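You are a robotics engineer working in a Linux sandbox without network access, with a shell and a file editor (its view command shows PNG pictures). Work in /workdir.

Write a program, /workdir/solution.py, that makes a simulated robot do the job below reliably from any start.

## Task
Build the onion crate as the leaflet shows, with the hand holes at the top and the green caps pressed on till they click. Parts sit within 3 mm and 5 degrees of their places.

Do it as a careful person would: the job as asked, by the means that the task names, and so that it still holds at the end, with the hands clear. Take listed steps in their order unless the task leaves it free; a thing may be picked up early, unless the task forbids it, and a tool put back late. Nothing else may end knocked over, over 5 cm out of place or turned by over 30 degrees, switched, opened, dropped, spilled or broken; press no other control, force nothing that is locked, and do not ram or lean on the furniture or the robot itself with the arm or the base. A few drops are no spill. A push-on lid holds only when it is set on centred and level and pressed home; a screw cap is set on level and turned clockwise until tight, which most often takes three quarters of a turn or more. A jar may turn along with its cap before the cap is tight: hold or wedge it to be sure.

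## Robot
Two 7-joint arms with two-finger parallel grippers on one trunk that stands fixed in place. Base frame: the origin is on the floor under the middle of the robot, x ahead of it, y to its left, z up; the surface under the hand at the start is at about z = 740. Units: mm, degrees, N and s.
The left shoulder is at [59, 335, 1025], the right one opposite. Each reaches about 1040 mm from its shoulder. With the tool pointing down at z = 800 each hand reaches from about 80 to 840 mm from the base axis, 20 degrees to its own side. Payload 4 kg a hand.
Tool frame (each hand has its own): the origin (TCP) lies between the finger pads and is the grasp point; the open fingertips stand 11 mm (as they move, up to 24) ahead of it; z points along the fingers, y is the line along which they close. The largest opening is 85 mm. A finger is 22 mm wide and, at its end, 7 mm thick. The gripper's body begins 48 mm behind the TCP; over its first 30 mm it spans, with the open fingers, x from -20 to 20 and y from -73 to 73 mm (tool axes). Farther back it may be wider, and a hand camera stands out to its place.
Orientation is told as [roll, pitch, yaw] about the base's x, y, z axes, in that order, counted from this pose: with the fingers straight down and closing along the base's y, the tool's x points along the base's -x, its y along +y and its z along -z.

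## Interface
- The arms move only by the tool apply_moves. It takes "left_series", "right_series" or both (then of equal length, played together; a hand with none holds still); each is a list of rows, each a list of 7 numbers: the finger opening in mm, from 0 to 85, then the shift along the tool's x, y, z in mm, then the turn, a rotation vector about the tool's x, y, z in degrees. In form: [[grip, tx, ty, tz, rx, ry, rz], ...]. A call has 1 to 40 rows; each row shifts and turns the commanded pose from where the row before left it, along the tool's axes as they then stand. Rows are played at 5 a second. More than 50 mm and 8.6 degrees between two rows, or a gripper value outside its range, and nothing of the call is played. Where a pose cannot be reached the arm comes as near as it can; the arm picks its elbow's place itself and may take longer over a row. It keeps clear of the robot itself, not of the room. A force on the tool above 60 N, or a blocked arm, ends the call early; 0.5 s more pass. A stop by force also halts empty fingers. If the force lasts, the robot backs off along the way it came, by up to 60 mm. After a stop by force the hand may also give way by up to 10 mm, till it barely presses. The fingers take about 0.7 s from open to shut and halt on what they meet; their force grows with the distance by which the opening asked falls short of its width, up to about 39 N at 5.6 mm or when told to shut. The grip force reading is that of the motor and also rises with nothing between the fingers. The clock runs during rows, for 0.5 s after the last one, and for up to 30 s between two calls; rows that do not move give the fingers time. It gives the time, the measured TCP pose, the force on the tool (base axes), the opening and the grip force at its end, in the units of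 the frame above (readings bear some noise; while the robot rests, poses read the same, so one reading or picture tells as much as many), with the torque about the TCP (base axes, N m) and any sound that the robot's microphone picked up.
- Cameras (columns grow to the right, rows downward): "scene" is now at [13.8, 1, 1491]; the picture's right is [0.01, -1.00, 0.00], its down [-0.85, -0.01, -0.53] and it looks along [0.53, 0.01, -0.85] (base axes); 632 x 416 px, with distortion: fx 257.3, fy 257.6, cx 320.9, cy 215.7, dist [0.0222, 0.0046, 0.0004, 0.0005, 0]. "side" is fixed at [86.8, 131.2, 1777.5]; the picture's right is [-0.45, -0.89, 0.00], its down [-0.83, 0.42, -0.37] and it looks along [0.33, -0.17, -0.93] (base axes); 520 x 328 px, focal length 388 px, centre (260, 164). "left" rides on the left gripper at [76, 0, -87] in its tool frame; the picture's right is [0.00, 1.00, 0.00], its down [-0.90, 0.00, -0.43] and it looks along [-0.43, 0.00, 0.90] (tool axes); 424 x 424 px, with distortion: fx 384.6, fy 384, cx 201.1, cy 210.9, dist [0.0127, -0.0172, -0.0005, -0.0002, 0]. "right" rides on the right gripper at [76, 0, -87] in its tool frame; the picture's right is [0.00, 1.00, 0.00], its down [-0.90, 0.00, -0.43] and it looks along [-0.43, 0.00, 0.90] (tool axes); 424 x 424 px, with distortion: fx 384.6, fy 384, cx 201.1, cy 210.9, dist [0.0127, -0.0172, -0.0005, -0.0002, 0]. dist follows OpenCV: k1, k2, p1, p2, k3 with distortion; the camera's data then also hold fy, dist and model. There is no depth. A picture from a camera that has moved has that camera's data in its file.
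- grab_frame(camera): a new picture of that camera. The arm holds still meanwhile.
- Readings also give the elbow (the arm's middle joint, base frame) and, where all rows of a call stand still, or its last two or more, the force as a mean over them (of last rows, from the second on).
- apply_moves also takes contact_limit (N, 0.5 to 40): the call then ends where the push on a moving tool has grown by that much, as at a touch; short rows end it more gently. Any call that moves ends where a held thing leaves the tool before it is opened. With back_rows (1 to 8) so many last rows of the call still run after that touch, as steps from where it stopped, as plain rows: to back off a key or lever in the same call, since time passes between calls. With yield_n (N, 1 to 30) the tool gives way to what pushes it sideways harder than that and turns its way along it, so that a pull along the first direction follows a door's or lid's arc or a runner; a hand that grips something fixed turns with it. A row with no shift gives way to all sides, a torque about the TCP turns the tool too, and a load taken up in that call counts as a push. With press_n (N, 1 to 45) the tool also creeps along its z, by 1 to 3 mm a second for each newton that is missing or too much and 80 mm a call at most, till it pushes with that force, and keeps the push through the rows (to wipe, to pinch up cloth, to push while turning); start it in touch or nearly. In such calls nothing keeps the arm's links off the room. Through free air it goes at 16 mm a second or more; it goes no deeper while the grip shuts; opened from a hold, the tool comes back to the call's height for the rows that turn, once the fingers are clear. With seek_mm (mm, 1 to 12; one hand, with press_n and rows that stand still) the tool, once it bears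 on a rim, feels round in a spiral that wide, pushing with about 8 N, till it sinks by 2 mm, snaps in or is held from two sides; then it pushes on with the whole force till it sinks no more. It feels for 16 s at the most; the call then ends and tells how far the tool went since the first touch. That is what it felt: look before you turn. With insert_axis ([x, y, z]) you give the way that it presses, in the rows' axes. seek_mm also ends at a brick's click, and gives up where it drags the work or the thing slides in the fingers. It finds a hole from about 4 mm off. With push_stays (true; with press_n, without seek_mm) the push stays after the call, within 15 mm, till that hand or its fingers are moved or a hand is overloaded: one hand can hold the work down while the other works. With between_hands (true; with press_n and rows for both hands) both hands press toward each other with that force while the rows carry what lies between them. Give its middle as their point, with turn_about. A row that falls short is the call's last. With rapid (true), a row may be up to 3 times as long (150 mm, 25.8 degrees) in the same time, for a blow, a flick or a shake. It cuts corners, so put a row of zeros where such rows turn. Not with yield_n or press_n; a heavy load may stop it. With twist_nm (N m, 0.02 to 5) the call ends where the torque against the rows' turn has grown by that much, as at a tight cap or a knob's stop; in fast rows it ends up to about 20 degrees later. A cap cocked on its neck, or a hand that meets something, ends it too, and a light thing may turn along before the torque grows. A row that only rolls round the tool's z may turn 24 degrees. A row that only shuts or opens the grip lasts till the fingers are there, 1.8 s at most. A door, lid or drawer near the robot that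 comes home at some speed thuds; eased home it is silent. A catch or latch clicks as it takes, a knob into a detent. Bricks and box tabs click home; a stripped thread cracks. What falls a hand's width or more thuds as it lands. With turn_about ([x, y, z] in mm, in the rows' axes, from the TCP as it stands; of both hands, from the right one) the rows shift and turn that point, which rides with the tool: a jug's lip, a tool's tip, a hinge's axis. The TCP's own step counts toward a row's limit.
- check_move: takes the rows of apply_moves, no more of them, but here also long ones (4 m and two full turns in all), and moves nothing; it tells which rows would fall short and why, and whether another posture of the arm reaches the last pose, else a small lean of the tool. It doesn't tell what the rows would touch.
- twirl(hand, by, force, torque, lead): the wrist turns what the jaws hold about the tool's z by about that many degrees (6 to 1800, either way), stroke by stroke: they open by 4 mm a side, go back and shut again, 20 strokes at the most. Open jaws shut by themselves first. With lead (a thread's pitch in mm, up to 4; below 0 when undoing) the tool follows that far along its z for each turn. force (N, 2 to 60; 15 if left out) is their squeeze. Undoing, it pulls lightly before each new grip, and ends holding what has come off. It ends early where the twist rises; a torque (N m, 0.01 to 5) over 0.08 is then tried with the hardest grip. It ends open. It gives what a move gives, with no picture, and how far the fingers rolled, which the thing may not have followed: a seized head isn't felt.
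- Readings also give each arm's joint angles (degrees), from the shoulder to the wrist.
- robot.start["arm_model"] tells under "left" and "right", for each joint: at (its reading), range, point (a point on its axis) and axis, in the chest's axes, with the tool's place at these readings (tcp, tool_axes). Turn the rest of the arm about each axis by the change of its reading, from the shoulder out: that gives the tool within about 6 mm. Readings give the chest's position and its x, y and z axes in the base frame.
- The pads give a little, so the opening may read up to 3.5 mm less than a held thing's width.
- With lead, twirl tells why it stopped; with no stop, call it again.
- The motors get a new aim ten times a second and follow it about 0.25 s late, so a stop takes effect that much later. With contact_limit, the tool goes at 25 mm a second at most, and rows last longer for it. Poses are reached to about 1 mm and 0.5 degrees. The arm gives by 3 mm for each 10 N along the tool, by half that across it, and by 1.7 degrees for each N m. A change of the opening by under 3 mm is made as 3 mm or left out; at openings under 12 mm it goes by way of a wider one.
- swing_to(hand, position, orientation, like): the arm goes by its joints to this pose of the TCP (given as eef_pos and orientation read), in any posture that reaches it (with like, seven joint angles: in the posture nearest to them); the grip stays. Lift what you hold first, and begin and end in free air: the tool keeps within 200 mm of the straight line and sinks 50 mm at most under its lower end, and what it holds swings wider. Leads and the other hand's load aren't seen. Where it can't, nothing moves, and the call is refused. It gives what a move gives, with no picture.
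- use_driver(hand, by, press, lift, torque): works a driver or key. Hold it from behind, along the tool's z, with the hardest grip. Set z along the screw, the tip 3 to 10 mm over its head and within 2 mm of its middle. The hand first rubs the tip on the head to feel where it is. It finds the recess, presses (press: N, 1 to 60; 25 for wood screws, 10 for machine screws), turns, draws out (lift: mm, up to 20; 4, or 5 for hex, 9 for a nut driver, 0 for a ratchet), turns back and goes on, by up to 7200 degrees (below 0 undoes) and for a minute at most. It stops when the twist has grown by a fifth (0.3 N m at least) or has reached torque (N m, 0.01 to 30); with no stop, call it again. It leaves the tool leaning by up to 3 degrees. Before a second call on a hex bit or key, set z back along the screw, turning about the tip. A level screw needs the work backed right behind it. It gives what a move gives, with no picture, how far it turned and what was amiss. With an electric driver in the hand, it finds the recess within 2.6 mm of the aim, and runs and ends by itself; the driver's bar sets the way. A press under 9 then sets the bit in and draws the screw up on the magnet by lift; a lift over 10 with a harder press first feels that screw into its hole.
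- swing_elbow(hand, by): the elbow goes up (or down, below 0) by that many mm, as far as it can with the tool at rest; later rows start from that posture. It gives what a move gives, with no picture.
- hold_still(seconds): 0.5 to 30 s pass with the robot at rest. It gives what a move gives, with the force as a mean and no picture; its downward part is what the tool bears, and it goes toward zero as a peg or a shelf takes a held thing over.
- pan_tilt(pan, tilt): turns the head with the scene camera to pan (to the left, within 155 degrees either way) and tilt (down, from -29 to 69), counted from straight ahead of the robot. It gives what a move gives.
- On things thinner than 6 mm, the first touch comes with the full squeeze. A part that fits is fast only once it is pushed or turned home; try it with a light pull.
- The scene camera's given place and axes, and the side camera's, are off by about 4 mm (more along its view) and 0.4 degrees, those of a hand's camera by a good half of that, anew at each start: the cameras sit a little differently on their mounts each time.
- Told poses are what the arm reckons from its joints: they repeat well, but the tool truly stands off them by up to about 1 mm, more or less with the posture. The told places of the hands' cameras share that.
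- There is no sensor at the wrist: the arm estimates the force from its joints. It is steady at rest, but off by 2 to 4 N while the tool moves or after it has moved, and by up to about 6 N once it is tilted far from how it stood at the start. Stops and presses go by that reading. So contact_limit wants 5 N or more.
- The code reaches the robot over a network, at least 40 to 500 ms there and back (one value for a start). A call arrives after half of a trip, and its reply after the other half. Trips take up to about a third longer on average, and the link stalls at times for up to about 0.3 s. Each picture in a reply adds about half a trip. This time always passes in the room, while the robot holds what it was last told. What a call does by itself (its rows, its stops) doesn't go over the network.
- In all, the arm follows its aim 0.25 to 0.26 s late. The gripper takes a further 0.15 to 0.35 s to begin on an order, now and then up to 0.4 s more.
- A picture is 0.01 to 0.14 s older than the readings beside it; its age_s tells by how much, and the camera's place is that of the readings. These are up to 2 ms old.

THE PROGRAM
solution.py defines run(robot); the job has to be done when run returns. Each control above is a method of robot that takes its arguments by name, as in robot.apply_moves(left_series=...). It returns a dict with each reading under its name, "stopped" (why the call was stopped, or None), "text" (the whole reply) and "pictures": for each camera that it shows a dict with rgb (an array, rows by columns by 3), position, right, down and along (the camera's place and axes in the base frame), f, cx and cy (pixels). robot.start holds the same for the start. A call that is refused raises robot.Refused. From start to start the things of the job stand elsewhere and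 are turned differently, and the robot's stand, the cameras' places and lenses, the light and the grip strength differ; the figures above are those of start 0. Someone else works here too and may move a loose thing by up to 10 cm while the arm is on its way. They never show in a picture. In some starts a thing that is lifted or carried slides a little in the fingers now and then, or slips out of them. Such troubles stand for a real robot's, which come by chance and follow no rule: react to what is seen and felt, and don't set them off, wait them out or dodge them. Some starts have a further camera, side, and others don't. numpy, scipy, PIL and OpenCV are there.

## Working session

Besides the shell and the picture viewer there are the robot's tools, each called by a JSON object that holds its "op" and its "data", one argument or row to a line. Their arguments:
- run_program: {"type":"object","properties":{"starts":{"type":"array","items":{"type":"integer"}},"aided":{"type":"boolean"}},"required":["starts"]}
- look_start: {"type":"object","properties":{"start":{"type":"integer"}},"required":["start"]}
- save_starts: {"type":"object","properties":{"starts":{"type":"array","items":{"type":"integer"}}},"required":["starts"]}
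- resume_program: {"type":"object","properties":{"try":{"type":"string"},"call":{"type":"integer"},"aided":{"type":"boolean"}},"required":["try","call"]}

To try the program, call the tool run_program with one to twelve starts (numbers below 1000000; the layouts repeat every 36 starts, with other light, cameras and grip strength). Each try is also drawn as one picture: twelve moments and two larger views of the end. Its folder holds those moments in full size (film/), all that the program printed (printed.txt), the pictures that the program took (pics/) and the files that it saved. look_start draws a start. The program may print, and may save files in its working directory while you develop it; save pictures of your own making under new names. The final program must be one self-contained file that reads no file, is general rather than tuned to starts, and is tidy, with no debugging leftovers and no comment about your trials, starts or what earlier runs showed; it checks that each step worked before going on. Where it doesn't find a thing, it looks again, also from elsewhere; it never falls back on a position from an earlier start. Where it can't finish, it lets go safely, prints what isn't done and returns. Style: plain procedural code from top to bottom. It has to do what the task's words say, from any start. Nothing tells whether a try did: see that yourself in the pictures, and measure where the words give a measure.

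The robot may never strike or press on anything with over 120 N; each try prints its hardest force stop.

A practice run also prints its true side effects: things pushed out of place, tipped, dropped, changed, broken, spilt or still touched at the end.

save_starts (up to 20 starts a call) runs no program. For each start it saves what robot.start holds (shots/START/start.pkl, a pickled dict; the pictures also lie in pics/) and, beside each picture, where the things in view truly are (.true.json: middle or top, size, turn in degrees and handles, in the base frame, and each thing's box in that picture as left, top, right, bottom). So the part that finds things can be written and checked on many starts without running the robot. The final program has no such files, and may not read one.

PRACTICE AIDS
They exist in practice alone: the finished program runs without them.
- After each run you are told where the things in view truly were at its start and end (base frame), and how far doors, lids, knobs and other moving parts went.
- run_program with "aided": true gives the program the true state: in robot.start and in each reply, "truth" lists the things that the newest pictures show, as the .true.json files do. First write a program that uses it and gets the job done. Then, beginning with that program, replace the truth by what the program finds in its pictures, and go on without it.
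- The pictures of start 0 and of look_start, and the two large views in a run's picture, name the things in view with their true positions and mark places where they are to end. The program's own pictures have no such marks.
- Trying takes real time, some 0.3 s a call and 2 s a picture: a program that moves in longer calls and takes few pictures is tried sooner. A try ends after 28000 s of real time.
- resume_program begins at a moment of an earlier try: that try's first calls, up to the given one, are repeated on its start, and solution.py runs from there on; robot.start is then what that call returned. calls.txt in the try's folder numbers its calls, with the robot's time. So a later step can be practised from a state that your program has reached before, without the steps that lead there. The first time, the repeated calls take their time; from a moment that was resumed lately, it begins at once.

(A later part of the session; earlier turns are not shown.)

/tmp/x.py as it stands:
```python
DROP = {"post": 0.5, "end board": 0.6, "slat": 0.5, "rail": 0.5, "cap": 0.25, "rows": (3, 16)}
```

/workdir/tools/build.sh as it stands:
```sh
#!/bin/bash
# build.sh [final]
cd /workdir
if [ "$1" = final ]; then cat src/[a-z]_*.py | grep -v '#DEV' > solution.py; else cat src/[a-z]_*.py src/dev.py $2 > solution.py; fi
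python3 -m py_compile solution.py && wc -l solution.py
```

{"op": "run_program", "data": {
  "starts": [102,103,104,105,106,107]
}}

```text
start 102: the program ran to its end; ended at 1093 s after 676 calls; force stops 0; side effects: none; picture: runs/027_start102/film.png
truly, at the start (base frame, mm): bottom board middle [430.0, 111.0, 749.0], turned 170.0 degrees; slat middle [260.0, 370.0, 765.0], turned -90.0 degrees; slat middle [298.0, 370.0, 765.0], turned -90.0 degrees; slat middle [336.0, 370.0, 765.0], turned -90.0 degrees; slat middle [374.0, 370.0, 765.0], turned -90.0 degrees; slat middle [412.0, 370.0, 765.0], turned -90.0 degrees; slat middle [450.0, 370.0, 765.0], turned -90.0 degrees; top rail middle [482.0, 370.0, 761.0], turned -90.0 degrees; top rail middle [530.0, 370.0, 761.0], turned -90.0 degrees; corner post middle [352.0, -116.0, 820.0], turned -94.0 degrees; corner post middle [347.0, -180.0, 820.0], turned -94.0 degrees; corner post middle [342.0, -243.0, 820.0], turned -94.0 degrees; corner post middle [337.0, -307.0, 820.0], turned -94.0 degrees; end board middle [424.0, -218.0, 799.0], turned -94.0 degrees; end board middle [489.0, -223.0, 799.0], turned -94.0 degrees; ball cap middle [264.0, -75.0, 759.0], turned 2.0 degrees
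truly, at the end (base frame, mm): bottom board middle [430.0, 111.0, 749.0], turned 170.0 degrees; slat middle [420.0, 47.0, 843.0], turned -9.0 degrees; slat middle [441.0, 175.0, 843.0], turned -9.0 degrees; slat middle [441.0, 175.0, 809.0], turned -9.0 degrees; slat middle [420.0, 47.0, 775.0], turned 171.0 degrees; slat middle [442.0, 175.0, 775.0], turned -9.0 degrees; slat middle [420.0, 47.0, 809.0], turned -9.0 degrees; top rail middle [420.0, 47.0, 866.0], turned -9.0 degrees; top rail middle [441.0, 175.0, 866.0], turned -10.0 degrees; corner post middle [523.0, 30.0, 812.0], turned 80.0 degrees; corner post middle [316.0, 64.0, 812.0], turned -9.0 degrees; corner post middle [545.0, 158.0, 812.0], turned 170.0 degrees; corner post middle [337.0, 193.0, 812.0], turned -100.0 degrees; end board middle [534.0, 94.0, 809.0], turned 80.0 degrees; end board middle [327.0, 129.0, 809.0], turned -100.0 degrees; ball cap middle [545.0, 158.0, 883.0], turned -164.0 degrees
Setback: the end board slipped from the fingers
Setback: the cap is not where it was
The crate is built.

start 103: the program ran to its end; ended at 1029 s after 668 calls; force stops 0; side effects: none; picture: runs/027_start103/film.png
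truly, at the start (base frame, mm): bottom board middle [557.0, -109.0, 749.0], turned 17.0 degrees; slat middle [410.0, 211.0, 765.0], turned -87.0 degrees; slat middle [448.0, 213.0, 765.0], turned -87.0 degrees; slat middle [486.0, 215.0, 765.0], turned -87.0 degrees; slat middle [524.0, 216.0, 765.0], turned -87.0 degrees; slat middle [562.0, 218.0, 765.0], turned -87.0 degrees; slat middle [600.0, 220.0, 765.0], turned -87.0 degrees; top rail middle [632.0, 221.0, 761.0], turned -87.0 degrees; top rail middle [680.0, 223.0, 761.0], turned -87.0 degrees; corner post middle [497.0, -287.0, 820.0], turned -89.0 degrees; corner post middle [498.0, -351.0, 820.0], turned -89.0 degrees; corner post middle [498.0, -415.0, 820.0], turned -89.0 degrees; corner post middle [499.0, -479.0, 820.0], turned -89.0 degrees; end board middle [578.0, -382.0, 799.0], turned -89.0 degrees; end board middle [643.0, -381.0, 799.0], turned -89.0 degrees; ball cap middle [448.0, -295.0, 759.0], turned -38.0 degrees
truly, at the end (base frame, mm): bottom board middle [524.0, -58.0, 749.0], turned 13.0 degrees; slat middle [510.0, 5.0, 843.0], turned -167.0 degrees; slat middle [540.0, -121.0, 809.0], turned -167.0 degrees; slat middle [510.0, 5.0, 809.0], turned -167.0 degrees; slat middle [539.0, -121.0, 775.0], turned 13.0 degrees; slat middle [511.0, 5.0, 775.0], turned -167.0 degrees; slat middle [540.0, -121.0, 843.0], turned 13.0 degrees; top rail middle [510.0, 5.0, 866.0], turned -167.0 degrees; top rail middle [539.0, -121.0, 866.0], turned 13.0 degrees; corner post middle [437.0, -145.0, 812.0], turned 13.0 degrees; corner post middle [641.0, -98.0, 812.0], turned 103.0 degrees; corner post middle [612.0, 29.0, 812.0], turned -167.0 degrees; corner post middle [407.0, -18.0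, 812.0], turned -78.0 degrees; end board middle [422.0, -82.0, 809.0], turned -77.0 degrees; end board middle [627.0, -35.0, 809.0], turned -77.0 degrees; ball cap middle [612.0, 29.0, 883.0], turned 94.0 degrees
The crate is built.

start 104: the program ran to its end; ended at 947 s after 621 calls; force stops 0; side effects: none; picture: runs/027_start104/film.png
truly, at the start (base frame, mm): bottom board middle [503.0, 29.0, 749.0], turned -86.0 degrees; slat middle [310.0, 320.0, 765.0], turned -90.0 degrees; slat middle [348.0, 320.0, 765.0], turned -90.0 degrees; slat middle [386.0, 320.0, 765.0], turned -90.0 degrees; slat middle [424.0, 320.0, 765.0], turned -90.0 degrees; slat middle [462.0, 320.0, 765.0], turned -90.0 degrees; slat middle [500.0, 320.0, 765.0], turned -90.0 degrees; top rail middle [532.0, 320.0, 761.0], turned -90.0 degrees; top rail middle [580.0, 320.0, 761.0], turned -90.0 degrees; corner post middle [398.0, -169.0, 820.0], turned -92.0 degrees; corner post middle [395.0, -232.0, 820.0], turned -92.0 degrees; corner post middle [392.0, -296.0, 820.0], turned -92.0 degrees; corner post middle [390.0, -360.0, 820.0], turned -92.0 degrees; end board middle [474.0, -268.0, 799.0], turned -92.0 degrees; end board middle [539.0, -270.0, 799.0], turned -92.0 degrees; ball cap middle [294.0, -190.0, 759.0], turned -92.0 degrees
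truly, at the end (base frame, mm): bottom board middle [502.0, 29.0, 749.0], turned -86.0 degrees; slat middle [438.0, 25.0, 843.0], turned -86.0 degrees; slat middle [568.0, 34.0, 809.0], turned 94.0 degrees; slat middle [438.0, 25.0, 809.0], turned -86.0 degrees; slat middle [567.0, 33.0, 775.0], turned 94.0 degrees; slat middle [437.0, 25.0, 775.0], turned 94.0 degrees; slat middle [567.0, 33.0, 843.0], turned 94.0 degrees; top rail middle [568.0, 34.0, 866.0], turned 94.0 degrees; top rail middle [437.0, 24.0, 866.0], turned -86.0 degrees; corner post middle [430.0, 129.0, 812.0], turned -86.0 degrees; corner post middle [560.0, 138.0, 812.0], turned -175.0 degrees; corner post middle [445.0, -80.0, 812.0], turned 4.0 degrees; corner post middle [575.0, -71.0, 812.0], turned 94.0 degrees; end board middle [495.0, 134.0, 809.0], turned -176.0 degrees; end board middle [509.0, -76.0, 809.0], turned 4.0 degrees; ball cap middle [430.0, 129.0, 883.0], turned 178.0 degrees
The crate is built.

start 105: the program ran to its end; ended at 1027 s after 669 calls; force stops 0; side effects: none; picture: runs/027_start105/film.png
truly, at the start (base frame, mm): bottom board middle [573.0, 85.0, 749.0], turned -91.0 degrees; slat middle [360.0, 392.0, 765.0], turned -91.0 degrees; slat middle [398.0, 392.0, 765.0], turned -91.0 degrees; slat middle [436.0, 391.0, 765.0], turned -91.0 degrees; slat middle [474.0, 391.0, 765.0], turned -91.0 degrees; slat middle [512.0, 391.0, 765.0], turned -91.0 degrees; slat middle [550.0, 390.0, 765.0], turned -91.0 degrees; top rail middle [582.0, 390.0, 761.0], turned -91.0 degrees; top rail middle [630.0, 390.0, 761.0], turned -91.0 degrees; corner post middle [460.0, -114.0, 820.0], turned -90.0 degrees; corner post middle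 [460.0, -178.0, 820.0], turned -90.0 degrees; corner post middle [460.0, -242.0, 820.0], turned -90.0 degrees; corner post middle [460.0, -306.0, 820.0], turned -90.0 degrees; end board middle [540.0, -210.0, 799.0], turned -90.0 degrees; end board middle [605.0, -210.0, 799.0], turned -90.0 degrees; ball cap middle [382.0, -86.0, 759.0], turned -130.0 degrees
truly, at the end (base frame, mm): bottom board middle [540.0, 61.0, 749.0], turned -94.0 degrees; slat middle [476.0, 66.0, 843.0], turned 86.0 degrees; slat middle [605.0, 57.0, 809.0], turned 86.0 degrees; slat middle [605.0, 57.0, 775.0], turned 86.0 degrees; slat middle [476.0, 66.0, 809.0], turned 86.0 degrees; slat middle [476.0, 66.0, 775.0], turned -94.0 degrees; slat middle [605.0, 57.0, 843.0], turned 86.0 degrees; top rail middle [606.0, 57.0, 866.0], turned 86.0 degrees; top rail middle [476.0, 66.0, 866.0], turned 86.0 degrees; corner post middle [598.0, -48.0, 812.0], turned 86.0 degrees; corner post middle [613.0, 162.0, 812.0], turned 177.0 degrees; corner post middle [483.0, 170.0, 812.0], turned -94.0 degrees; corner post middle [468.0, -39.0, 812.0], turned -5.0 degrees; end board middle [533.0, -44.0, 809.0], turned -4.0 degrees; end board middle [548.0, 166.0, 809.0], turned 176.0 degrees; ball cap middle [613.0, 162.0, 883.0], turned -72.0 degrees
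The crate is built.

start 106: the program ran to its end; ended at 992 s after 660 calls; force stops 0; side effects: none; picture: runs/027_start106/film.png
truly, at the start (base frame, mm): bottom board middle [656.0, 44.0, 749.0], turned -80.0 degrees; slat middle [462.0, 343.0, 765.0], turned -89.0 degrees; slat middle [500.0, 344.0, 765.0], turned -89.0 degrees; slat middle [538.0, 345.0, 765.0], turned -89.0 degrees; slat middle [576.0, 345.0, 765.0], turned -89.0 degrees; slat middle [614.0, 346.0, 765.0], turned -89.0 degrees; slat middle [652.0, 346.0, 765.0], turned -89.0 degrees; top rail middle [684.0, 347.0, 761.0], turned -89.0 degrees; top rail middle [732.0, 348.0, 761.0], turned -89.0 degrees; corner post middle [548.0, -159.0, 820.0], turned -88.0 degrees; corner post middle [550.0, -223.0, 820.0], turned -88.0 degrees; corner post middle [553.0, -287.0, 820.0], turned -88.0 degrees; corner post middle [556.0, -351.0, 820.0], turned -88.0 degrees; end board middle [632.0, -252.0, 799.0], turned -88.0 degrees; end board middle [697.0, -249.0, 799.0], turned -88.0 degrees; ball cap middle [609.0, -136.0, 759.0], turned 47.0 degrees
truly, at the end (base frame, mm): bottom board middle [584.0, 30.0, 749.0], turned -84.0 degrees; slat middle [650.0, 36.0, 809.0], turned 96.0 degrees; slat middle [520.0, 23.0, 775.0], turned 96.0 degrees; slat middle [520.0, 23.0, 843.0], turned -85.0 degrees; slat middle [520.0, 24.0, 809.0], turned -84.0 degrees; slat middle [650.0, 36.0, 775.0], turned 96.0 degrees; slat middle [650.0, 36.0, 843.0], turned 95.0 degrees; top rail middle [519.0, 24.0, 866.0], turned -85.0 degrees; top rail middle [650.0, 36.0, 866.0], turned 95.0 degrees; corner post middle [639.0, 141.0, 812.0], turned -174.0 degrees; corner post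 middle [510.0, 128.0, 812.0], turned -85.0 degrees; corner post middle [659.0, -69.0, 812.0], turned 95.0 degrees; corner post middle [530.0, -81.0, 812.0], turned 5.0 degrees; end board middle [595.0, -75.0, 809.0], turned 5.0 degrees; end board middle [575.0, 134.0, 809.0], turned -175.0 degrees; ball cap middle [659.0, -69.0, 883.0], turned -10.0 degrees
The crate is built.

start 107: the program ran to its end; ended at 1402 s after 696 calls; force stops 0; side effects: none; picture: runs/027_start107/film.png
truly, at the start (base frame, mm): bottom board middle [626.0, 125.0, 749.0], turned -12.0 degrees; slat middle [462.0, 413.0, 765.0], turned -89.0 degrees; slat middle [500.0, 413.0, 765.0], turned -89.0 degrees; slat middle [538.0, 414.0, 765.0], turned -89.0 degrees; slat middle [576.0, 414.0, 765.0], turned -89.0 degrees; slat middle [614.0, 415.0, 765.0], turned -89.0 degrees; slat middle [652.0, 415.0, 765.0], turned -89.0 degrees; top rail middle [684.0, 415.0, 761.0], turned -89.0 degrees; top rail middle [732.0, 416.0, 761.0], turned -89.0 degrees; corner post middle [559.0, -58.0, 820.0], turned -90.0 degrees; corner post middle [558.0, -122.0, 820.0], turned -90.0 degrees; corner post middle [558.0, -186.0, 820.0], turned -90.0 degrees; corner post middle [558.0, -250.0, 820.0], turned -90.0 degrees; end board middle [638.0, -154.0, 799.0], turned -90.0 degrees; end board middle [703.0, -154.0, 799.0], turned -90.0 degrees; ball cap middle [520.0, -16.0, 759.0], turned -24.0 degrees
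truly, at the end (base frame, mm): bottom board middle [571.0, 106.0, 749.0], turned -12.0 degrees; slat middle [585.0, 170.0, 843.0], turned -12.0 degrees; slat middle [559.0, 43.0, 809.0], turned -12.0 degrees; slat middle [585.0, 170.0, 809.0], turned -12.0 degrees; slat middle [558.0, 43.0, 775.0], turned -12.0 degrees; slat middle [585.0, 170.0, 775.0], turned -12.0 degrees; slat middle [559.0, 43.0, 843.0], turned -12.0 degrees; top rail middle [585.0, 170.0, 866.0], turned -12.0 degrees; top rail middle [558.0, 44.0, 866.0], turned -12.0 degrees; corner post middle [455.0, 65.0, 812.0], turned -12.0 degrees; corner post middle [688.0, 148.0, 812.0], turned 168.0 degrees; corner post middle [661.0, 21.0, 812.0], turned 78.0 degrees; corner post middle [482.0, 192.0, 812.0], turned -102.0 degrees; end board middle [469.0, 129.0, 809.0], turned -102.0 degrees; end board middle [674.0, 85.0, 809.0], turned -102.0 degrees; ball cap middle [688.0, 148.0, 883.0], turned -136.0 degrees
The crate is built.
```

```bash
cd /workdir; for s in 102 103 104 105 106 107; do echo "== $s snaps $(grep -c snap runs/027_start$s/log.txt)"; grep -E "TRACE|NO SWING|resync|SETBACK|FOUND|STOP|check " runs/027_start$s/log.txt | cut -c1-200; done; rm -rf src_v7; cp -r src src_v7
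```

```text
== 102 snaps 4
 244.8    STOP stopped in row 4 (right hand): the held thing left the tool; the commanded pose is now the measured one
 244.8 SETBACK the end board slipped from the fingers 
 282.1 FOUND end board [ 483.13 -225.65  798.6 ] on board [ 115.45 -322.61   -9.93   -5.81   -6.51   95.09] None
 915.3 SETBACK the cap is not where it was 
== 103 snaps 4
 758.9    resync right [ 2.51 -4.1  -1.59  0.25  0.4  -0.58]
 884.3    resync right [-2.96 -1.7   5.19  0.09 -0.8  -0.38]
== 104 snaps 4
 726.1    resync left [-0.6  2.4  5.1  0.4  0.3 -0.3]
 730.6    resync right [-0.31  5.23  6.23 -0.8  -0.9   0.19]
 883.7    check left 5 row 3, 4 (row 3: joint 6 at its end (1 is at the shoulder); short by 23.0 mm and 9.0 degrees; another posture 
== 105 snaps 4
 313.1    check right 12 row 6, 7, 8 (row 6: joint 6 at its end (1 is at the shoulder); short by 47.0 mm and 31.0 degrees; another post
 839.3    resync right [-2.03 -1.32  5.64  0.42 -1.   -0.28]
== 106 snaps 4
 217.1    resync right [ 2.08 -0.06 -4.85 -0.06  0.36 -0.19]
 221.8    resync right [-2.49 -0.08  5.58 -0.1  -0.    0.  ]
 307.4    check right 12 row 4, 5, 6, 7, 8, 9, 10, 11, 12 (row 4: joint 6 at its end (1 is at the shoulder); short by 43.0 mm and 29.0 
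 928.7    check right 10 row 4, 5, 6 (row 4: joint 6 at its end (1 is at the shoulder); short by 11.0 mm and 2.0 degrees; another postu
 930.0    check right 7 row 4 (row 4: joint 4 at its end (1 is at the shoulder); short by 48.0 mm and 7.0 degrees; another posture of 
== 107 snaps 4
 246.1    check right 9 row 4, 5, 6, 7 (row 4: joint 6 at its end (1 is at the shoulder); short by 22.0 mm and 18.0 degrees; another p
 249.6    check right 9 row 4, 5, 6, 7, 8 (row 4: joint 6 at its end (1 is at the shoulder); short by 28.0 mm and 31.0 degrees; anothe
1036.2    resync right [-2.67  4.7   0.3  -1.2  -0.9   0.19]
```

View /workdir/runs/027_start107/film.png

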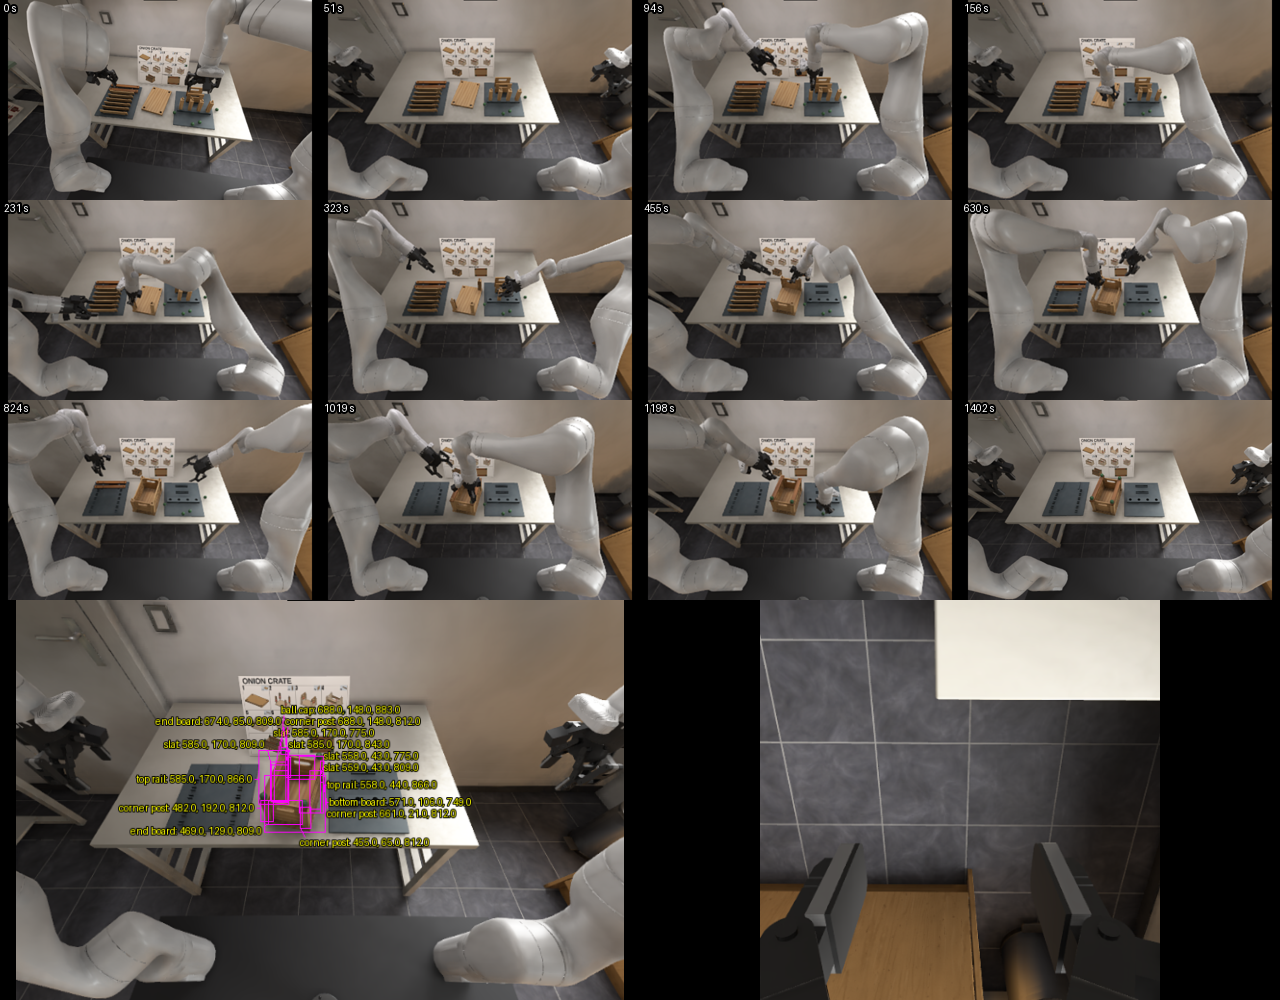

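```bash
cd /workdir; echo 'DROP={"cap":0.5,"rows":(3,26)}' > /tmp/x.py; tools/build.sh dev /tmp/x.py; tail -3 solution.py
```

```text
2381 solution.py
        get_ready = lambda *a: True
    _run(robot)
DROP={"cap":0.5,"rows":(3,26)}
```

{"op": "run_program", "data": {
  "starts": [72,86,93,8,78,97]
}}

```text
start 72: the program ran to its end; ended at 1228 s after 771 calls; force stops 0; side effects: none; picture: runs/028_start72/film.png
truly, at the start (base frame, mm): bottom board middle [535.0, 30.0, 749.0], turned -90.0 degrees; slat middle [360.0, 320.0, 765.0], turned -90.0 degrees; slat middle [398.0, 320.0, 765.0], turned -90.0 degrees; slat middle [436.0, 320.0, 765.0], turned -90.0 degrees; slat middle [474.0, 320.0, 765.0], turned -90.0 degrees; slat middle [512.0, 320.0, 765.0], turned -90.0 degrees; slat middle [550.0, 320.0, 765.0], turned -90.0 degrees; top rail middle [582.0, 320.0, 761.0], turned -90.0 degrees; top rail middle [630.0, 320.0, 761.0], turned -90.0 degrees; corner post middle [446.0, -158.0, 820.0], turned -91.0 degrees; corner post middle [445.0, -222.0, 820.0], turned -91.0 degrees; corner post middle [443.0, -286.0, 820.0], turned -91.0 degrees; corner post middle [442.0, -350.0, 820.0], turned -91.0 degrees; end board middle [524.0, -256.0, 799.0], turned -91.0 degrees; end board middle [589.0, -257.0, 799.0], turned -91.0 degrees; ball cap middle [380.0, -130.0, 759.0], turned -152.0 degrees
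truly, at the end (base frame, mm): bottom board middle [535.0, 30.0, 749.0], turned -90.0 degrees; slat middle [470.0, 31.0, 843.0], turned 90.0 degrees; slat middle [470.0, 31.0, 809.0], turned -90.0 degrees; slat middle [601.0, 31.0, 809.0], turned 90.0 degrees; slat middle [600.0, 30.0, 775.0], turned 90.0 degrees; slat middle [470.0, 30.0, 775.0], turned 90.0 degrees; slat middle [600.0, 31.0, 843.0], turned 90.0 degrees; top rail middle [600.0, 30.0, 866.0], turned -90.0 degrees; top rail middle [470.0, 31.0, 866.0], turned -90.0 degrees; corner post middle [470.0, 135.0, 812.0], turned -90.0 degrees; corner post middle [470.0, -75.0, 812.0], turned -1.0 degrees; corner post middle [600.0, 135.0, 812.0], turned 180.0 degrees; corner post middle [600.0, -75.0, 812.0], turned 90.0 degrees; end board middle [536.0, 135.0, 809.0], turned -180.0 degrees; end board middle [535.0, -75.0, 809.0], turned 0.0 degrees; ball cap middle [600.0, 135.0, 883.0], turned 85.0 degrees
Setback: the rail slipped from the fingers
Setback: the rail had to be moved first
Setback: the cap slipped from the fingers
The crate is built.

start 86: the program ran to its end; ended at 1802 s after 872 calls; force stops 0; side effects: none; picture: runs/028_start86/film.png
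truly, at the start (base frame, mm): bottom board middle [529.0, -11.0, 749.0], turned 2.0 degrees; slat middle [360.0, 320.0, 765.0], turned -90.0 degrees; slat middle [398.0, 320.0, 765.0], turned -90.0 degrees; slat middle [436.0, 320.0, 765.0], turned -90.0 degrees; slat middle [474.0, 320.0, 765.0], turned -90.0 degrees; slat middle [512.0, 320.0, 765.0], turned -90.0 degrees; slat middle [550.0, 320.0, 765.0], turned -90.0 degrees; top rail middle [582.0, 320.0, 761.0], turned -90.0 degrees; top rail middle [630.0, 320.0, 761.0], turned -90.0 degrees; corner post middle [460.0, -164.0, 820.0], turned -90.0 degrees; corner post middle [460.0, -228.0, 820.0], turned -90.0 degrees; corner post middle [460.0, -292.0, 820.0], turned -90.0 degrees; corner post middle [460.0, -356.0, 820.0], turned -90.0 degrees; end board middle [540.0, -260.0, 799.0], turned -90.0 degrees; end board middle [605.0, -260.0, 799.0], turned -90.0 degrees; ball cap middle [508.0, -160.0, 759.0], turned 142.0 degrees
truly, at the end (base frame, mm): bottom board middle [529.0, -9.0, 749.0], turned 2.0 degrees; slat middle [528.0, 56.0, 843.0], turned 2.0 degrees; slat middle [532.0, -74.0, 809.0], turned -178.0 degrees; slat middle [528.0, 56.0, 809.0], turned 2.0 degrees; slat middle [532.0, -74.0, 775.0], turned -178.0 degrees; slat middle [528.0, 56.0, 775.0], turned -178.0 degrees; slat middle [532.0, -74.0, 843.0], turned -178.0 degrees; top rail middle [531.0, -74.0, 866.0], turned -178.0 degrees; top rail middle [527.0, 55.0, 866.0], turned 2.0 degrees; corner post middle [636.0, -70.0, 812.0], turned 92.0 degrees; corner post middle [632.0, 59.0, 812.0], turned -178.0 degrees; corner post middle [426.0, -77.0, 812.0], turned 2.0 degrees; corner post middle [422.0, 53.0, 812.0], turned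 -88.0 degrees; end board middle [424.0, -12.0, 809.0], turned 92.0 degrees; end board middle [634.0, -5.0, 809.0], turned -88.0 degrees; ball cap middle [636.0, -70.0, 883.0], turned -11.0 degrees
Setback: the slat slipped from the fingers
Setback: the cap slipped from the fingers
Setback: the cap slipped from the fingers
Setback: the cap is not where it was
Setback: the cap slipped from the fingers
Setback: the cap slipped from the fingers
Setback: no cap was found
Setback: no cap was found
Setback: no cap was found
Setback: no cap was found
Setback: no cap was found
Setback: no cap was found
Setback: no cap was found
Setback: no cap was found
Setback: no cap was found
Not done: 2 x cap

start 93: the program ran to its end; ended at 1277 s after 785 calls; force stops 0; side effects: none; picture: runs/028_start93/film.png
truly, at the start (base frame, mm): bottom board middle [488.0, 107.0, 749.0], turned 170.0 degrees; slat middle [310.0, 370.0, 765.0], turned -90.0 degrees; slat middle [348.0, 370.0, 765.0], turned -90.0 degrees; slat middle [386.0, 370.0, 765.0], turned -90.0 degrees; slat middle [424.0, 370.0, 765.0], turned -90.0 degrees; slat middle [462.0, 370.0, 765.0], turned -90.0 degrees; slat middle [500.0, 370.0, 765.0], turned -90.0 degrees; top rail middle [532.0, 370.0, 761.0], turned -90.0 degrees; top rail middle [580.0, 370.0, 761.0], turned -90.0 degrees; corner post middle [399.0, -113.0, 820.0], turned -90.0 degrees; corner post middle [399.0, -177.0, 820.0], turned -90.0 degrees; corner post middle [399.0, -241.0, 820.0], turned -90.0 degrees; corner post middle [399.0, -305.0, 820.0], turned -90.0 degrees; end board middle [479.0, -209.0, 799.0], turned -90.0 degrees; end board middle [544.0, -209.0, 799.0], turned -90.0 degrees; ball cap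 middle [447.0, -146.0, 759.0], turned 179.0 degrees
truly, at the end (base frame, mm): bottom board middle [488.0, 107.0, 749.0], turned 170.0 degrees; slat middle [477.0, 43.0, 843.0], turned -10.0 degrees; slat middle [477.0, 43.0, 809.0], turned 170.0 degrees; slat middle [499.0, 171.0, 809.0], turned -10.0 degrees; slat middle [477.0, 43.0, 775.0], turned 170.0 degrees; slat middle [499.0, 171.0, 775.0], turned -10.0 degrees; slat middle [499.0, 171.0, 843.0], turned -10.0 degrees; top rail middle [499.0, 170.0, 866.0], turned -10.0 degrees; top rail middle [477.0, 43.0, 866.0], turned -10.0 degrees; corner post middle [580.0, 25.0, 812.0], turned 80.0 degrees; corner post middle [602.0, 153.0, 812.0], turned 170.0 degrees; corner post middle [396.0, 189.0, 812.0], turned -99.0 degrees; corner post middle [373.0, 61.0, 812.0], turned -10.0 degrees; end board middle [591.0, 89.0, 809.0], turned 80.0 degrees; end board middle [384.0, 125.0, 809.0], turned 80.0 degrees; ball cap middle [580.0, 25.0, 883.0], turned -43.0 degrees
Setback: the cap slipped from the fingers
Setback: the cap slipped from the fingers
The crate is built.

start 8: the program ran to its end; ended at 1623 s after 854 calls; force stops 0; side effects: none; picture: runs/028_start8/film.png
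truly, at the start (base frame, mm): bottom board middle [518.0, 54.0, 749.0], turned -163.0 degrees; slat middle [360.0, 370.0, 765.0], turned -90.0 degrees; slat middle [398.0, 370.0, 765.0], turned -90.0 degrees; slat middle [436.0, 370.0, 765.0], turned -90.0 degrees; slat middle [474.0, 370.0, 765.0], turned -90.0 degrees; slat middle [512.0, 370.0, 765.0], turned -90.0 degrees; slat middle [550.0, 370.0, 765.0], turned -90.0 degrees; top rail middle [582.0, 370.0, 761.0], turned -90.0 degrees; top rail middle [630.0, 370.0, 761.0], turned -90.0 degrees; corner post middle [442.0, -128.0, 820.0], turned -88.0 degrees; corner post middle [444.0, -192.0, 820.0], turned -88.0 degrees; corner post middle [446.0, -256.0, 820.0], turned -88.0 degrees; corner post middle [448.0, -320.0, 820.0], turned -88.0 degrees; end board middle [525.0, -221.0, 799.0], turned -88.0 degrees; end board middle [590.0, -219.0, 799.0], turned -88.0 degrees; ball cap middle [495.0, -134.0, 759.0], turned 21.0 degrees
truly, at the end (base frame, mm): bottom board middle [518.0, 54.0, 749.0], turned -163.0 degrees; slat middle [500.0, 116.0, 843.0], turned -163.0 degrees; slat middle [538.0, -9.0, 809.0], turned -163.0 degrees; slat middle [499.0, 116.0, 809.0], turned -163.0 degrees; slat middle [538.0, -9.0, 775.0], turned -163.0 degrees; slat middle [500.0, 115.0, 775.0], turned -163.0 degrees; slat middle [538.0, -9.0, 843.0], turned -163.0 degrees; top rail middle [537.0, -9.0, 866.0], turned -163.0 degrees; top rail middle [499.0, 115.0, 866.0], turned -163.0 degrees; corner post middle [399.0, 84.0, 812.0], turned -74.0 degrees; corner post middle [437.0, -40.0, 812.0], turned 18.0 degrees; corner post middle [600.0, 147.0, 812.0], turned -163.0 degrees; corner post middle [638.0, 22.0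, 812.0], turned 107.0 degrees; end board middle [619.0, 84.0, 809.0], turned -73.0 degrees; end board middle [418.0, 22.0, 809.0], turned -73.0 degrees; ball cap middle [399.0, 84.0, 883.0], turned 26.0 degrees
Setback: the slat slipped from the fingers
Setback: the slat slipped from the fingers
Setback: the cap slipped from the fingers
Setback: the cap slipped from the fingers
Setback: the cap slipped from the fingers
Setback: no cap was found
Setback: no cap was found
Setback: no cap was found
Setback: no cap was found
Setback: no cap was found
Setback: no cap was found
Setback: no cap was found
Setback: no cap was found
Setback: no cap was found
Setback: no cap was found
Not done: 2 x cap

start 78: the program ran to its end; ended at 2488 s after 1258 calls; force stops 0; side effects: crate rail1 on the floor; crate post0 on the floor; crate cap0 on the floor; crate cap1 on the floor; crate cap2 on the floor; picture: runs/028_start78/film.png
truly, at the start (base frame, mm): bottom board middle [631.0, 143.0, 749.0], turned -177.0 degrees; slat middle [460.0, 412.0, 765.0], turned -93.0 degrees; slat middle [498.0, 410.0, 765.0], turned -93.0 degrees; slat middle [536.0, 409.0, 765.0], turned -93.0 degrees; slat middle [574.0, 407.0, 765.0], turned -93.0 degrees; slat middle [612.0, 405.0, 765.0], turned -93.0 degrees; slat middle [650.0, 403.0, 765.0], turned -93.0 degrees; top rail middle [682.0, 402.0, 761.0], turned -93.0 degrees; top rail middle [730.0, 399.0, 761.0], turned -93.0 degrees; corner post middle [562.0, -65.0, 820.0], turned -90.0 degrees; corner post middle [562.0, -129.0, 820.0], turned -90.0 degrees; corner post middle [563.0, -193.0, 820.0], turned -90.0 degrees; corner post middle [563.0, -257.0, 820.0], turned -90.0 degrees; end board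 middle [642.0, -160.0, 799.0], turned -90.0 degrees; end board middle [707.0, -160.0, 799.0], turned -90.0 degrees; ball cap middle [512.0, -35.0, 759.0], turned 77.0 degrees
truly, at the end (base frame, mm): bottom board middle [560.0, 107.0, 749.0], turned -179.0 degrees; slat middle [560.0, 173.0, 843.0], turned 1.0 degrees; slat middle [560.0, 173.0, 809.0], turned 1.0 degrees; slat middle [561.0, 35.0, 775.0], turned 5.0 degrees; slat middle [557.0, 14.0, 755.0], turned 4.0 degrees; slat middle [560.0, 173.0, 775.0], turned 1.0 degrees; slat middle [584.0, -17.0, 751.0], turned 7.0 degrees; top rail middle [559.0, 173.0, 866.0], turned 0.0 degrees; top rail middle [263.0, 162.0, 13.0], turned -19.0 degrees; corner post middle [347.0, 76.0, 12.0], turned -10.0 degrees; corner post middle [665.0, 174.0, 812.0], turned -179.0 degrees; corner post middle [455.0, 171.0, 812.0], turned -89.0 degrees; corner post middle [666.0, 44.0, 812.0], turned 92.0 degrees; end board middle [517.0, 62.0, 782.0], turned 3.0 degrees; end board middle [666.0, 109.0, 809.0], turned -90.0 degrees; ball cap middle [127.0, -285.0, 12.0], turned 163.0 degrees
Setback: the cap slipped from the fingers
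Setback: the cap slipped from the fingers
Setback: the cap slipped from the fingers
Setback: the cap slipped from the fingers
Setback: the cap would not go in
Setback: the cap would not go in
Setback: the cap is not in its seat
Setback: no cap was found
Setback: the end board is not where it was
Setback: the fingers did not close on the end board
Setback: the fingers did not close on the end board
Setback: the fingers did not close on the end board
Setback: the end board is not where it was
Not done: 2 x cap

start 97: the program ran to its end; ended at 1134 s after 696 calls; force stops 0; side effects: none; picture: runs/028_start97/film.png
truly, at the start (base frame, mm): bottom board middle [489.0, 28.0, 749.0], turned -85.0 degrees; slat middle [310.0, 320.0, 765.0], turned -90.0 degrees; slat middle [348.0, 320.0, 765.0], turned -90.0 degrees; slat middle [386.0, 320.0, 765.0], turned -90.0 degrees; slat middle [424.0, 320.0, 765.0], turned -90.0 degrees; slat middle [462.0, 320.0, 765.0], turned -90.0 degrees; slat middle [500.0, 320.0, 765.0], turned -90.0 degrees; top rail middle [532.0, 320.0, 761.0], turned -90.0 degrees; top rail middle [580.0, 320.0, 761.0], turned -90.0 degrees; corner post middle [410.0, -164.0, 820.0], turned -90.0 degrees; corner post middle [410.0, -228.0, 820.0], turned -90.0 degrees; corner post middle [410.0, -292.0, 820.0], turned -90.0 degrees; corner post middle [410.0, -356.0, 820.0], turned -90.0 degrees; end board middle [490.0, -260.0, 799.0], turned -90.0 degrees; end board middle [555.0, -260.0, 799.0], turned -90.0 degrees; ball cap middle [358.0, -90.0, 752.0], turned 60.0 degrees
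truly, at the end (base frame, mm): bottom board middle [489.0, 29.0, 749.0], turned -85.0 degrees; slat middle [425.0, 24.0, 843.0], turned -85.0 degrees; slat middle [554.0, 35.0, 809.0], turned 95.0 degrees; slat middle [425.0, 24.0, 809.0], turned -85.0 degrees; slat middle [554.0, 35.0, 775.0], turned 95.0 degrees; slat middle [425.0, 23.0, 775.0], turned 95.0 degrees; slat middle [554.0, 35.0, 843.0], turned -85.0 degrees; top rail middle [554.0, 35.0, 866.0], turned -85.0 degrees; top rail middle [425.0, 24.0, 866.0], turned -85.0 degrees; corner post middle [434.0, -82.0, 812.0], turned 5.0 degrees; corner post middle [545.0, 139.0, 812.0], turned -175.0 degrees; corner post middle [564.0, -70.0, 812.0], turned 95.0 degrees; corner post middle [416.0, 128.0, 812.0], turned -85.0 degrees; end board middle [499.0, -76.0, 809.0], turned 5.0 degrees; end board middle [481.0, 133.0, 809.0], turned 5.0 degrees; ball cap middle [416.0, 128.0, 883.0], turned 123.0 degrees
The crate is built.
```

```bash
cd /workdir; tools/build.sh dev; for s in 72 86 93 8 78; do echo "== $s"; grep -E "INJECTED|SETBACK|FOUND|TRACE|STOP|^ *[0-9.]+ cap |turn |NEW" runs/028_start$s/log.txt | cut -c1-190; done
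```

```text
2380 solution.py
== 72
 602.9    STOP stopped in row 5 (left hand): the held thing left the tool; the commanded pose is now the measured one
 602.9 SETBACK the rail slipped from the fingers 
 654.6 FOUND rail [674.07 317.02 745.07] on board [-287.83  138.45  -17.93   -0.08    0.56  177.47] None
 745.1 SETBACK the rail had to be moved first 
 767.2 FOUND rail [440.   319.71 752.77] on board [-290.46  -94.89  -10.23   -0.57    0.38  -90.15] None
 840.9 cap [ 386.48 -349.97  758.41] tilt 0.0 [ 0. -0.  1.] 0.81
 884.0    NEW heard snap
 911.9 cap [ 327.53 -289.29  758.64] tilt 0.0 [ 0. -0.  1.] 0.77
 946.8    NEW heard snap
 972.0 cap [ 484.25 -217.16  758.78] tilt 0.0 [0. 0. 1.] 0.85
 994.9 INJECTED drop of cap [527.4, -217.5, 820.6] on board [247.31  -6.02  62.6 ] None
 997.9    STOP the held thing left the tool; the commanded pose is now the measured one
 997.9 SETBACK the cap slipped from the fingers 
1032.2 cap [ 487.07 -217.92  759.28] tilt 0.0 [ 0. -0.  1.] 0.76
1047.5 cap [ 487.08 -218.21  758.81] tilt 0.0 [0. 0. 1.] 0.85
1111.4    NEW heard snap
1136.3 cap [ 378.77 -131.03  758.25] tilt 0.0 [0. 0. 1.] 0.68
1200.0    NEW heard snap
== 86
 339.2    NEW left hand out of reach, approached as far as the arm can row 11 (row 11: joint 5, 7 at its end (1 is at the shoulder); short by 1.0 mm and 6.0 degrees)
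 560.8    NEW heard thud
 560.8    STOP stopped in row 14 (left hand): the held thing left the tool; the commanded pose is now the measured one
 560.8 SETBACK the slat slipped from the fingers 
 596.7 FOUND slat [460.69 149.79 760.39] on board [ -61.22  165.04  -14.59    3.51    1.4  -146.96] None
 801.8 cap [ 360.71 -413.42  751.52] tilt 0.0 [-0.  0.  1.] 0.85
 826.0 INJECTED drop of cap [428.9, -81.5, 953.1] on board [-104.53  -66.43  195.1 ] thud
 831.5    NEW heard thud
 831.5    STOP the held thing left the tool; the commanded pose is now the measured one
 831.5 SETBACK the cap slipped from the fingers 
 870.9 cap [ 506.08 -289.96  759.17] tilt 0.0 [ 0. -0.  1.] 0.88
 901.9 INJECTED drop of cap [389.7, 80.7, 945.7] on board [-135.63   97.88  187.7 ] thud
 907.5    NEW heard thud
 907.5    STOP the held thing left the tool; the commanded pose is now the measured one
 907.5 SETBACK the cap slipped from the fingers 
 949.6 cap [ 375.33 -249.95  758.68] tilt 0.0 [-0.  0.  1.] 0.89
 968.7 SETBACK the cap is not where it was 
1001.7 cap [ 419.84 -215.54  758.76] tilt 0.0 [-0.  0.  1.] 0.9
1017.6 cap [ 419.91 -215.4   758.58] tilt 0.0 [0. 0. 1.] 0.84
1062.6    NEW heard snap
1090.4 cap [ 508.79 -159.84  758.71] tilt 0.0 [ 0. -0.  1.] 0.88
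1120.7 INJECTED drop of cap [521.8, -155.0, 947.4] on board [ -15.65 -143.31  189.4 ] thud
1124.3    NEW heard thud
1124.3    STOP the held thing left the tool; the commanded pose is now the measured one
1124.3 SETBACK the cap slipped from the fingers 
1162.1 cap [ 541.19 -182.5   760.44] tilt 0.0 [-0.  0.  1.] 0.89
1177.5 cap [ 540.93 -182.75  759.51] tilt 82.49 [-0.98 -0.17  0.13] 0.73
1177.5 turn right 0.81 (2.1, 6) leans [ -0. -10.] [-0.   13.51] to [ 455.69 -314.16  781.17] [ 0.48 -0.83 -0.28]
1234.0 cap [ 461.86 -322.51  777.07] tilt 116.83 [ 0.45 -0.77 -0.45] 0.79
1234.0 turn right 7.9 (1.4, 0) leans [  0. -55.] [-0.   49.83] to [ 462.12 -197.81  769.63] [-0.1   0.18  0.98]
1277.5 cap [ 464.5  -195.38  776.73] tilt 0.0 [0. 0. 1.] 0.89
1342.2    NEW heard snap
1370.0 cap [ 450.06 -108.28  754.71] tilt 0.0 [-0.  0.  1.] 0.79
1386.5 cap [ 449.78 -108.32  754.08] tilt 0.0 [0. 0. 1.] 0.81
1418.0    STOP stopped in row 3 (right hand): the held thing left the tool; the commanded pose is now the measured one
1418.0 SETBACK the cap slipped from the fingers 
1461.5 cap [ 460.59 -108.34  752.85] tilt 94.38 [-0.98  0.17 -0.08] 0.62
1461.5 SETBACK no cap was found 
1501.5 SETBACK no cap was found 
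1539.0 SETBACK no cap was found 
1576.5 SETBACK no cap was found 
1614.1 SETBACK no cap was found 
1653.2 SETBACK no cap was found 
1690.9 SETBACK no cap was found 
1729.0 SETBACK no cap was found 
1767.3 SETBACK no cap was found 
== 93
 734.3 cap [ 384.97 -372.96  751.46] tilt 0.0 [-0. -0.  1.] 0.77
 759.0 INJECTED drop of cap [458.3, -88.1, 945.3] on board [   4.91 -198.36  187.3 ] thud
 763.9    NEW heard thud
 763.9    STOP the held thing left the tool; the commanded pose is now the measured one
 763.9 SETBACK the cap slipped from the fingers 
 805.6 cap [ 295.7  -317.02  758.47] tilt 0.0 [ 0. -0.  1.] 0.74
 865.0    NEW heard snap
 895.1 cap [ 340.97 -195.74  758.37] tilt 0.0 [0. 0. 1.] 0.69
 915.6 INJECTED drop of cap [393.6, 190.9, 947.4] on board [-108.95   65.74  189.4 ] thud
 922.2    NEW heard thud
 922.2    STOP the held thing left the tool; the commanded pose is now the measured one
 922.2 SETBACK the cap slipped from the fingers 
 960.2 cap [ 449.18 -146.06  758.34] tilt 0.0 [0. 0. 1.] 0.82
1038.5    NEW heard snap
1065.3 cap [ 465.41 -106.74  759.64] tilt 0.0 [-0.  0.  1.] 0.85
1080.8 cap [ 465.17 -106.84  758.12] tilt 0.0 [0. 0. 1.] 0.9
1124.7    NEW heard snap
1149.8 cap [389.92 263.69 757.4 ] tilt 0.0 [0. 0. 1.] 0.71
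1165.2 cap [390.94 263.15 759.4 ] tilt 0.0 [0. 0. 1.] 0.83
1239.7    NEW heard snap
== 8
 338.0    NEW heard thud
 338.0    STOP stopped in row 9 (left hand): the held thing left the tool; the commanded pose is now the measured one
 338.0 SETBACK the slat slipped from the fingers 
 375.6 FOUND slat [483.75 334.76 780.21] on board [  57.81  267.2    16.23   16.19  -82.75 -109.91] None
 604.2    NEW heard thud
 604.2    STOP stopped in row 11 (left hand): the held thing left the tool; the commanded pose is now the measured one
 604.2 SETBACK the slat slipped from the fingers 
 652.6 FOUND slat [338.87 323.28 749.58] on board [-97.1  296.89  -9.1  -87.21  10.9  -10.91] None
 881.6 cap [ 404.89 -340.87  759.34] tilt 0.0 [ 0. -0.  1.] 0.82
 903.2 INJECTED drop of cap [501.3, -148.2, 820.8] on board [ -77.88 -185.55   62.8 ] None
 907.2    STOP the held thing left the tool; the commanded pose is now the measured one
 907.2 SETBACK the cap slipped from the fingers 
 944.5 cap [ 353.39 -313.21  759.12] tilt 0.0 [0. 0. 1.] 0.84
 970.4 INJECTED drop of cap [439.8, -39.4, 912.6] on board [-103.46  -64.5   154.6 ] None
 973.8    STOP the held thing left the tool; the commanded pose is now the measured one
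 973.8 SETBACK the cap slipped from the fingers 
 979.5    NEW heard thud
 979.5    STOP stopped in row 3 (right hand): the held thing left the tool; the commanded pose is now the measured one
 979.5 SETBACK the cap slipped from the fingers 
1013.4 cap [ 383.88 -200.55  759.03] tilt 0.0 [0. 0. 1.] 0.92
1043.4 INJECTED drop of cap [439.7, -39.9, 905.9] on board [-103.95  -65.59  147.9 ] None
1047.2    STOP the held thing left the tool; the commanded pose is now the measured one
1050.9    NEW heard snap
1077.6 cap [ 495.01 -132.62  760.01] tilt 0.0 [-0.  0.  1.] 0.88
1092.3 cap [ 494.01 -132.9   758.15] tilt 91.37 [ 0.89  0.46 -0.02] 0.54
1092.3 turn right 5.78 (1.8, 2) leans [  0. -25.] [ 0.   54.37] to [ 444.76 -161.44  768.45] [-0.1   0.18  0.98]
1134.4 cap [ 448.03 -159.29  777.82] tilt 89.75 [ 0.54 -0.84  0.  ] 0.71
1134.4 turn right 4.49 (1.2, 0) leans [  0. -45.] [-0.   32.75] to [ 447.6  -289.69  766.91] [0.   0.21 0.98]
1174.9 cap [ 447.34 -291.4   776.96] tilt 0.0 [-0. -0.  1.] 0.8
1210.0    NEW heard snap
1235.2 cap [ 474.99 -155.12  760.75] tilt 132.53 [-0.13  0.73 -0.68] 0.77
1250.1 cap [ 474.99 -155.24  759.53] tilt 134.87 [-0.14  0.69 -0.71] 0.73
1250.1 SETBACK no cap was found 
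1291.4 SETBACK no cap was found 
1328.4 SETBACK no cap was found 
1365.1 SETBACK no cap was found 
1402.0 SETBACK no cap was found 
1438.8 SETBACK no cap was found 
1475.6 SETBACK no cap was found 
1513.8 SETBACK no cap was found 
1550.6 SETBACK no cap was found 
1588.8 SETBACK no cap was found 
== 78
 838.1 cap [ 419.84 -236.98  750.68] tilt 0.0 [-0.  0.  1.] 0.86
 863.4 INJECTED drop of cap [623.6, -107.1, 822.4] on board [  48.08 -213.96   64.4 ] None
 867.7    STOP the held thing left the tool; the commanded pose is now the measured one
 867.7 SETBACK the cap slipped from the fingers 
 915.3 cap [ 441.99 -190.36  758.52] tilt 0.0 [0. 0. 1.] 0.71
 947.5 INJECTED drop of cap [463.5, 34.4, 918.3] on board [-104.77  -64.91  160.3 ] snap
 951.3    NEW heard snap
 951.3    STOP the held thing left the tool; the commanded pose is now the measured one
 951.3 SETBACK the cap slipped from the fingers 
 998.9 cap [595.32 -85.3  760.45] tilt 82.38 [-0.93 -0.33  0.13] 0.55
1018.2 cap [595.18 -85.15 759.77] tilt 58.84 [0.81 0.29 0.52] 0.81
1018.2 turn right 6.07 (1.6, 6) leans [  8.19 -34.78] [-4.12 10.75] to [ 557.56 -213.87  781.17] [ 0.48 -0.83 -0.28]
1086.3 cap [ 563.28 -221.38  778.82] tilt 57.89 [-0.56  0.64  0.53] 0.69
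1086.3 turn right 2.03 (2.9, 0) leans [  0. -25.] [ 0.   20.89] to [ 563.09 -225.84  766.75] [0.   0.21 0.98]
1141.6 cap [ 564.07 -224.38  777.18] tilt 180.0 [-0. -0. -1.] 0.87
1141.6 turn right 3.47 (1.2, 0) leans [ 0. 40.] [ -0. -34.] to [ 557.56 -213.87  781.29] [ 0.48 -0.83 -0.28]
1195.8 cap [ 561.99 -222.55  777.5 ] tilt 114.83 [ 0.47 -0.77 -0.42] 0.64
1195.8 turn right 7.45 (1.4, 0) leans [ 0. 50.] [  0.   -52.83] to [ 561.89 -225.51  769.57] [0.1  0.18 0.98]
1250.3 cap [ 564.19 -223.23  776.78] tilt 0.0 [-0.  0.  1.] 0.81
1298.8    NEW heard snap
1330.5 cap [436.26 -84.19 758.66] tilt 0.0 [-0.  0.  1.] 0.74
1364.8 INJECTED drop of cap [644.8, -53.4, 906.6] on board [  70.14 -162.97  148.6 ] None
1370.5    STOP the held thing left the tool; the commanded pose is now the measured one
1370.5 SETBACK the cap slipped from the fingers 
1417.1 cap [655.14 -52.39 760.04] tilt 0.0 [-0. -0.  1.] 0.95
1436.2 cap [655.15 -52.44 758.5 ] tilt 0.0 [-0.  0.  1.] 0.84
1451.6    NEW right hand out of reach, approached as far as the arm can row 18 (row 18: joint 6 at its end (1 is at the shoulder); short by 3.0 mm and 6.0 degrees)
1506.7    NEW heard snap
1539.2 cap [511.91 -33.21 758.48] tilt 0.0 [ 0. -0.  1.] 0.78
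1575.0 INJECTED drop of cap [659.0, 173.0, 948.5] on board [ 97.92  62.54 190.5 ] None
1579.8    STOP the held thing left the tool; the commanded pose is now the measured one
1579.8 SETBACK the cap slipped from the fingers 
1621.3 cap [463.27  32.48 882.23] tilt 0.0 [0. 0. 1.] 0.89
1654.4    NEW heard pop
1681.9    NEW heard thud
1721.2 SETBACK the cap would not go in 
1775.0 cap [465.41  31.48 895.78] tilt 0.0 [0. 0. 1.] 0.83
1895.0 SETBACK the cap would not go in 
1908.9    NEW heard thud, thud
1966.7 cap [664.82 174.39 886.14] tilt 0.0 [ 0. -0.  1.] 0.78
1985.0    NEW right hand out of reach, approached as far as the arm can row 4 (row 4: joint 4 at its end (1 is at the shoulder); short by 1.0 mm and 8.0 degrees)
2038.1    NEW heard thud
2039.5    NEW heard thud
2040.9 SETBACK the cap is not in its seat 
2299.7 SETBACK no cap was found 
2328.1 SETBACK the end board is not where it was 
2369.8 SETBACK the fingers did not close on the end board 
2410.6 SETBACK the fingers did not close on the end board 
2454.1 SETBACK the fingers did not close on the end board 
2482.8 SETBACK the end board is not where it was 
```

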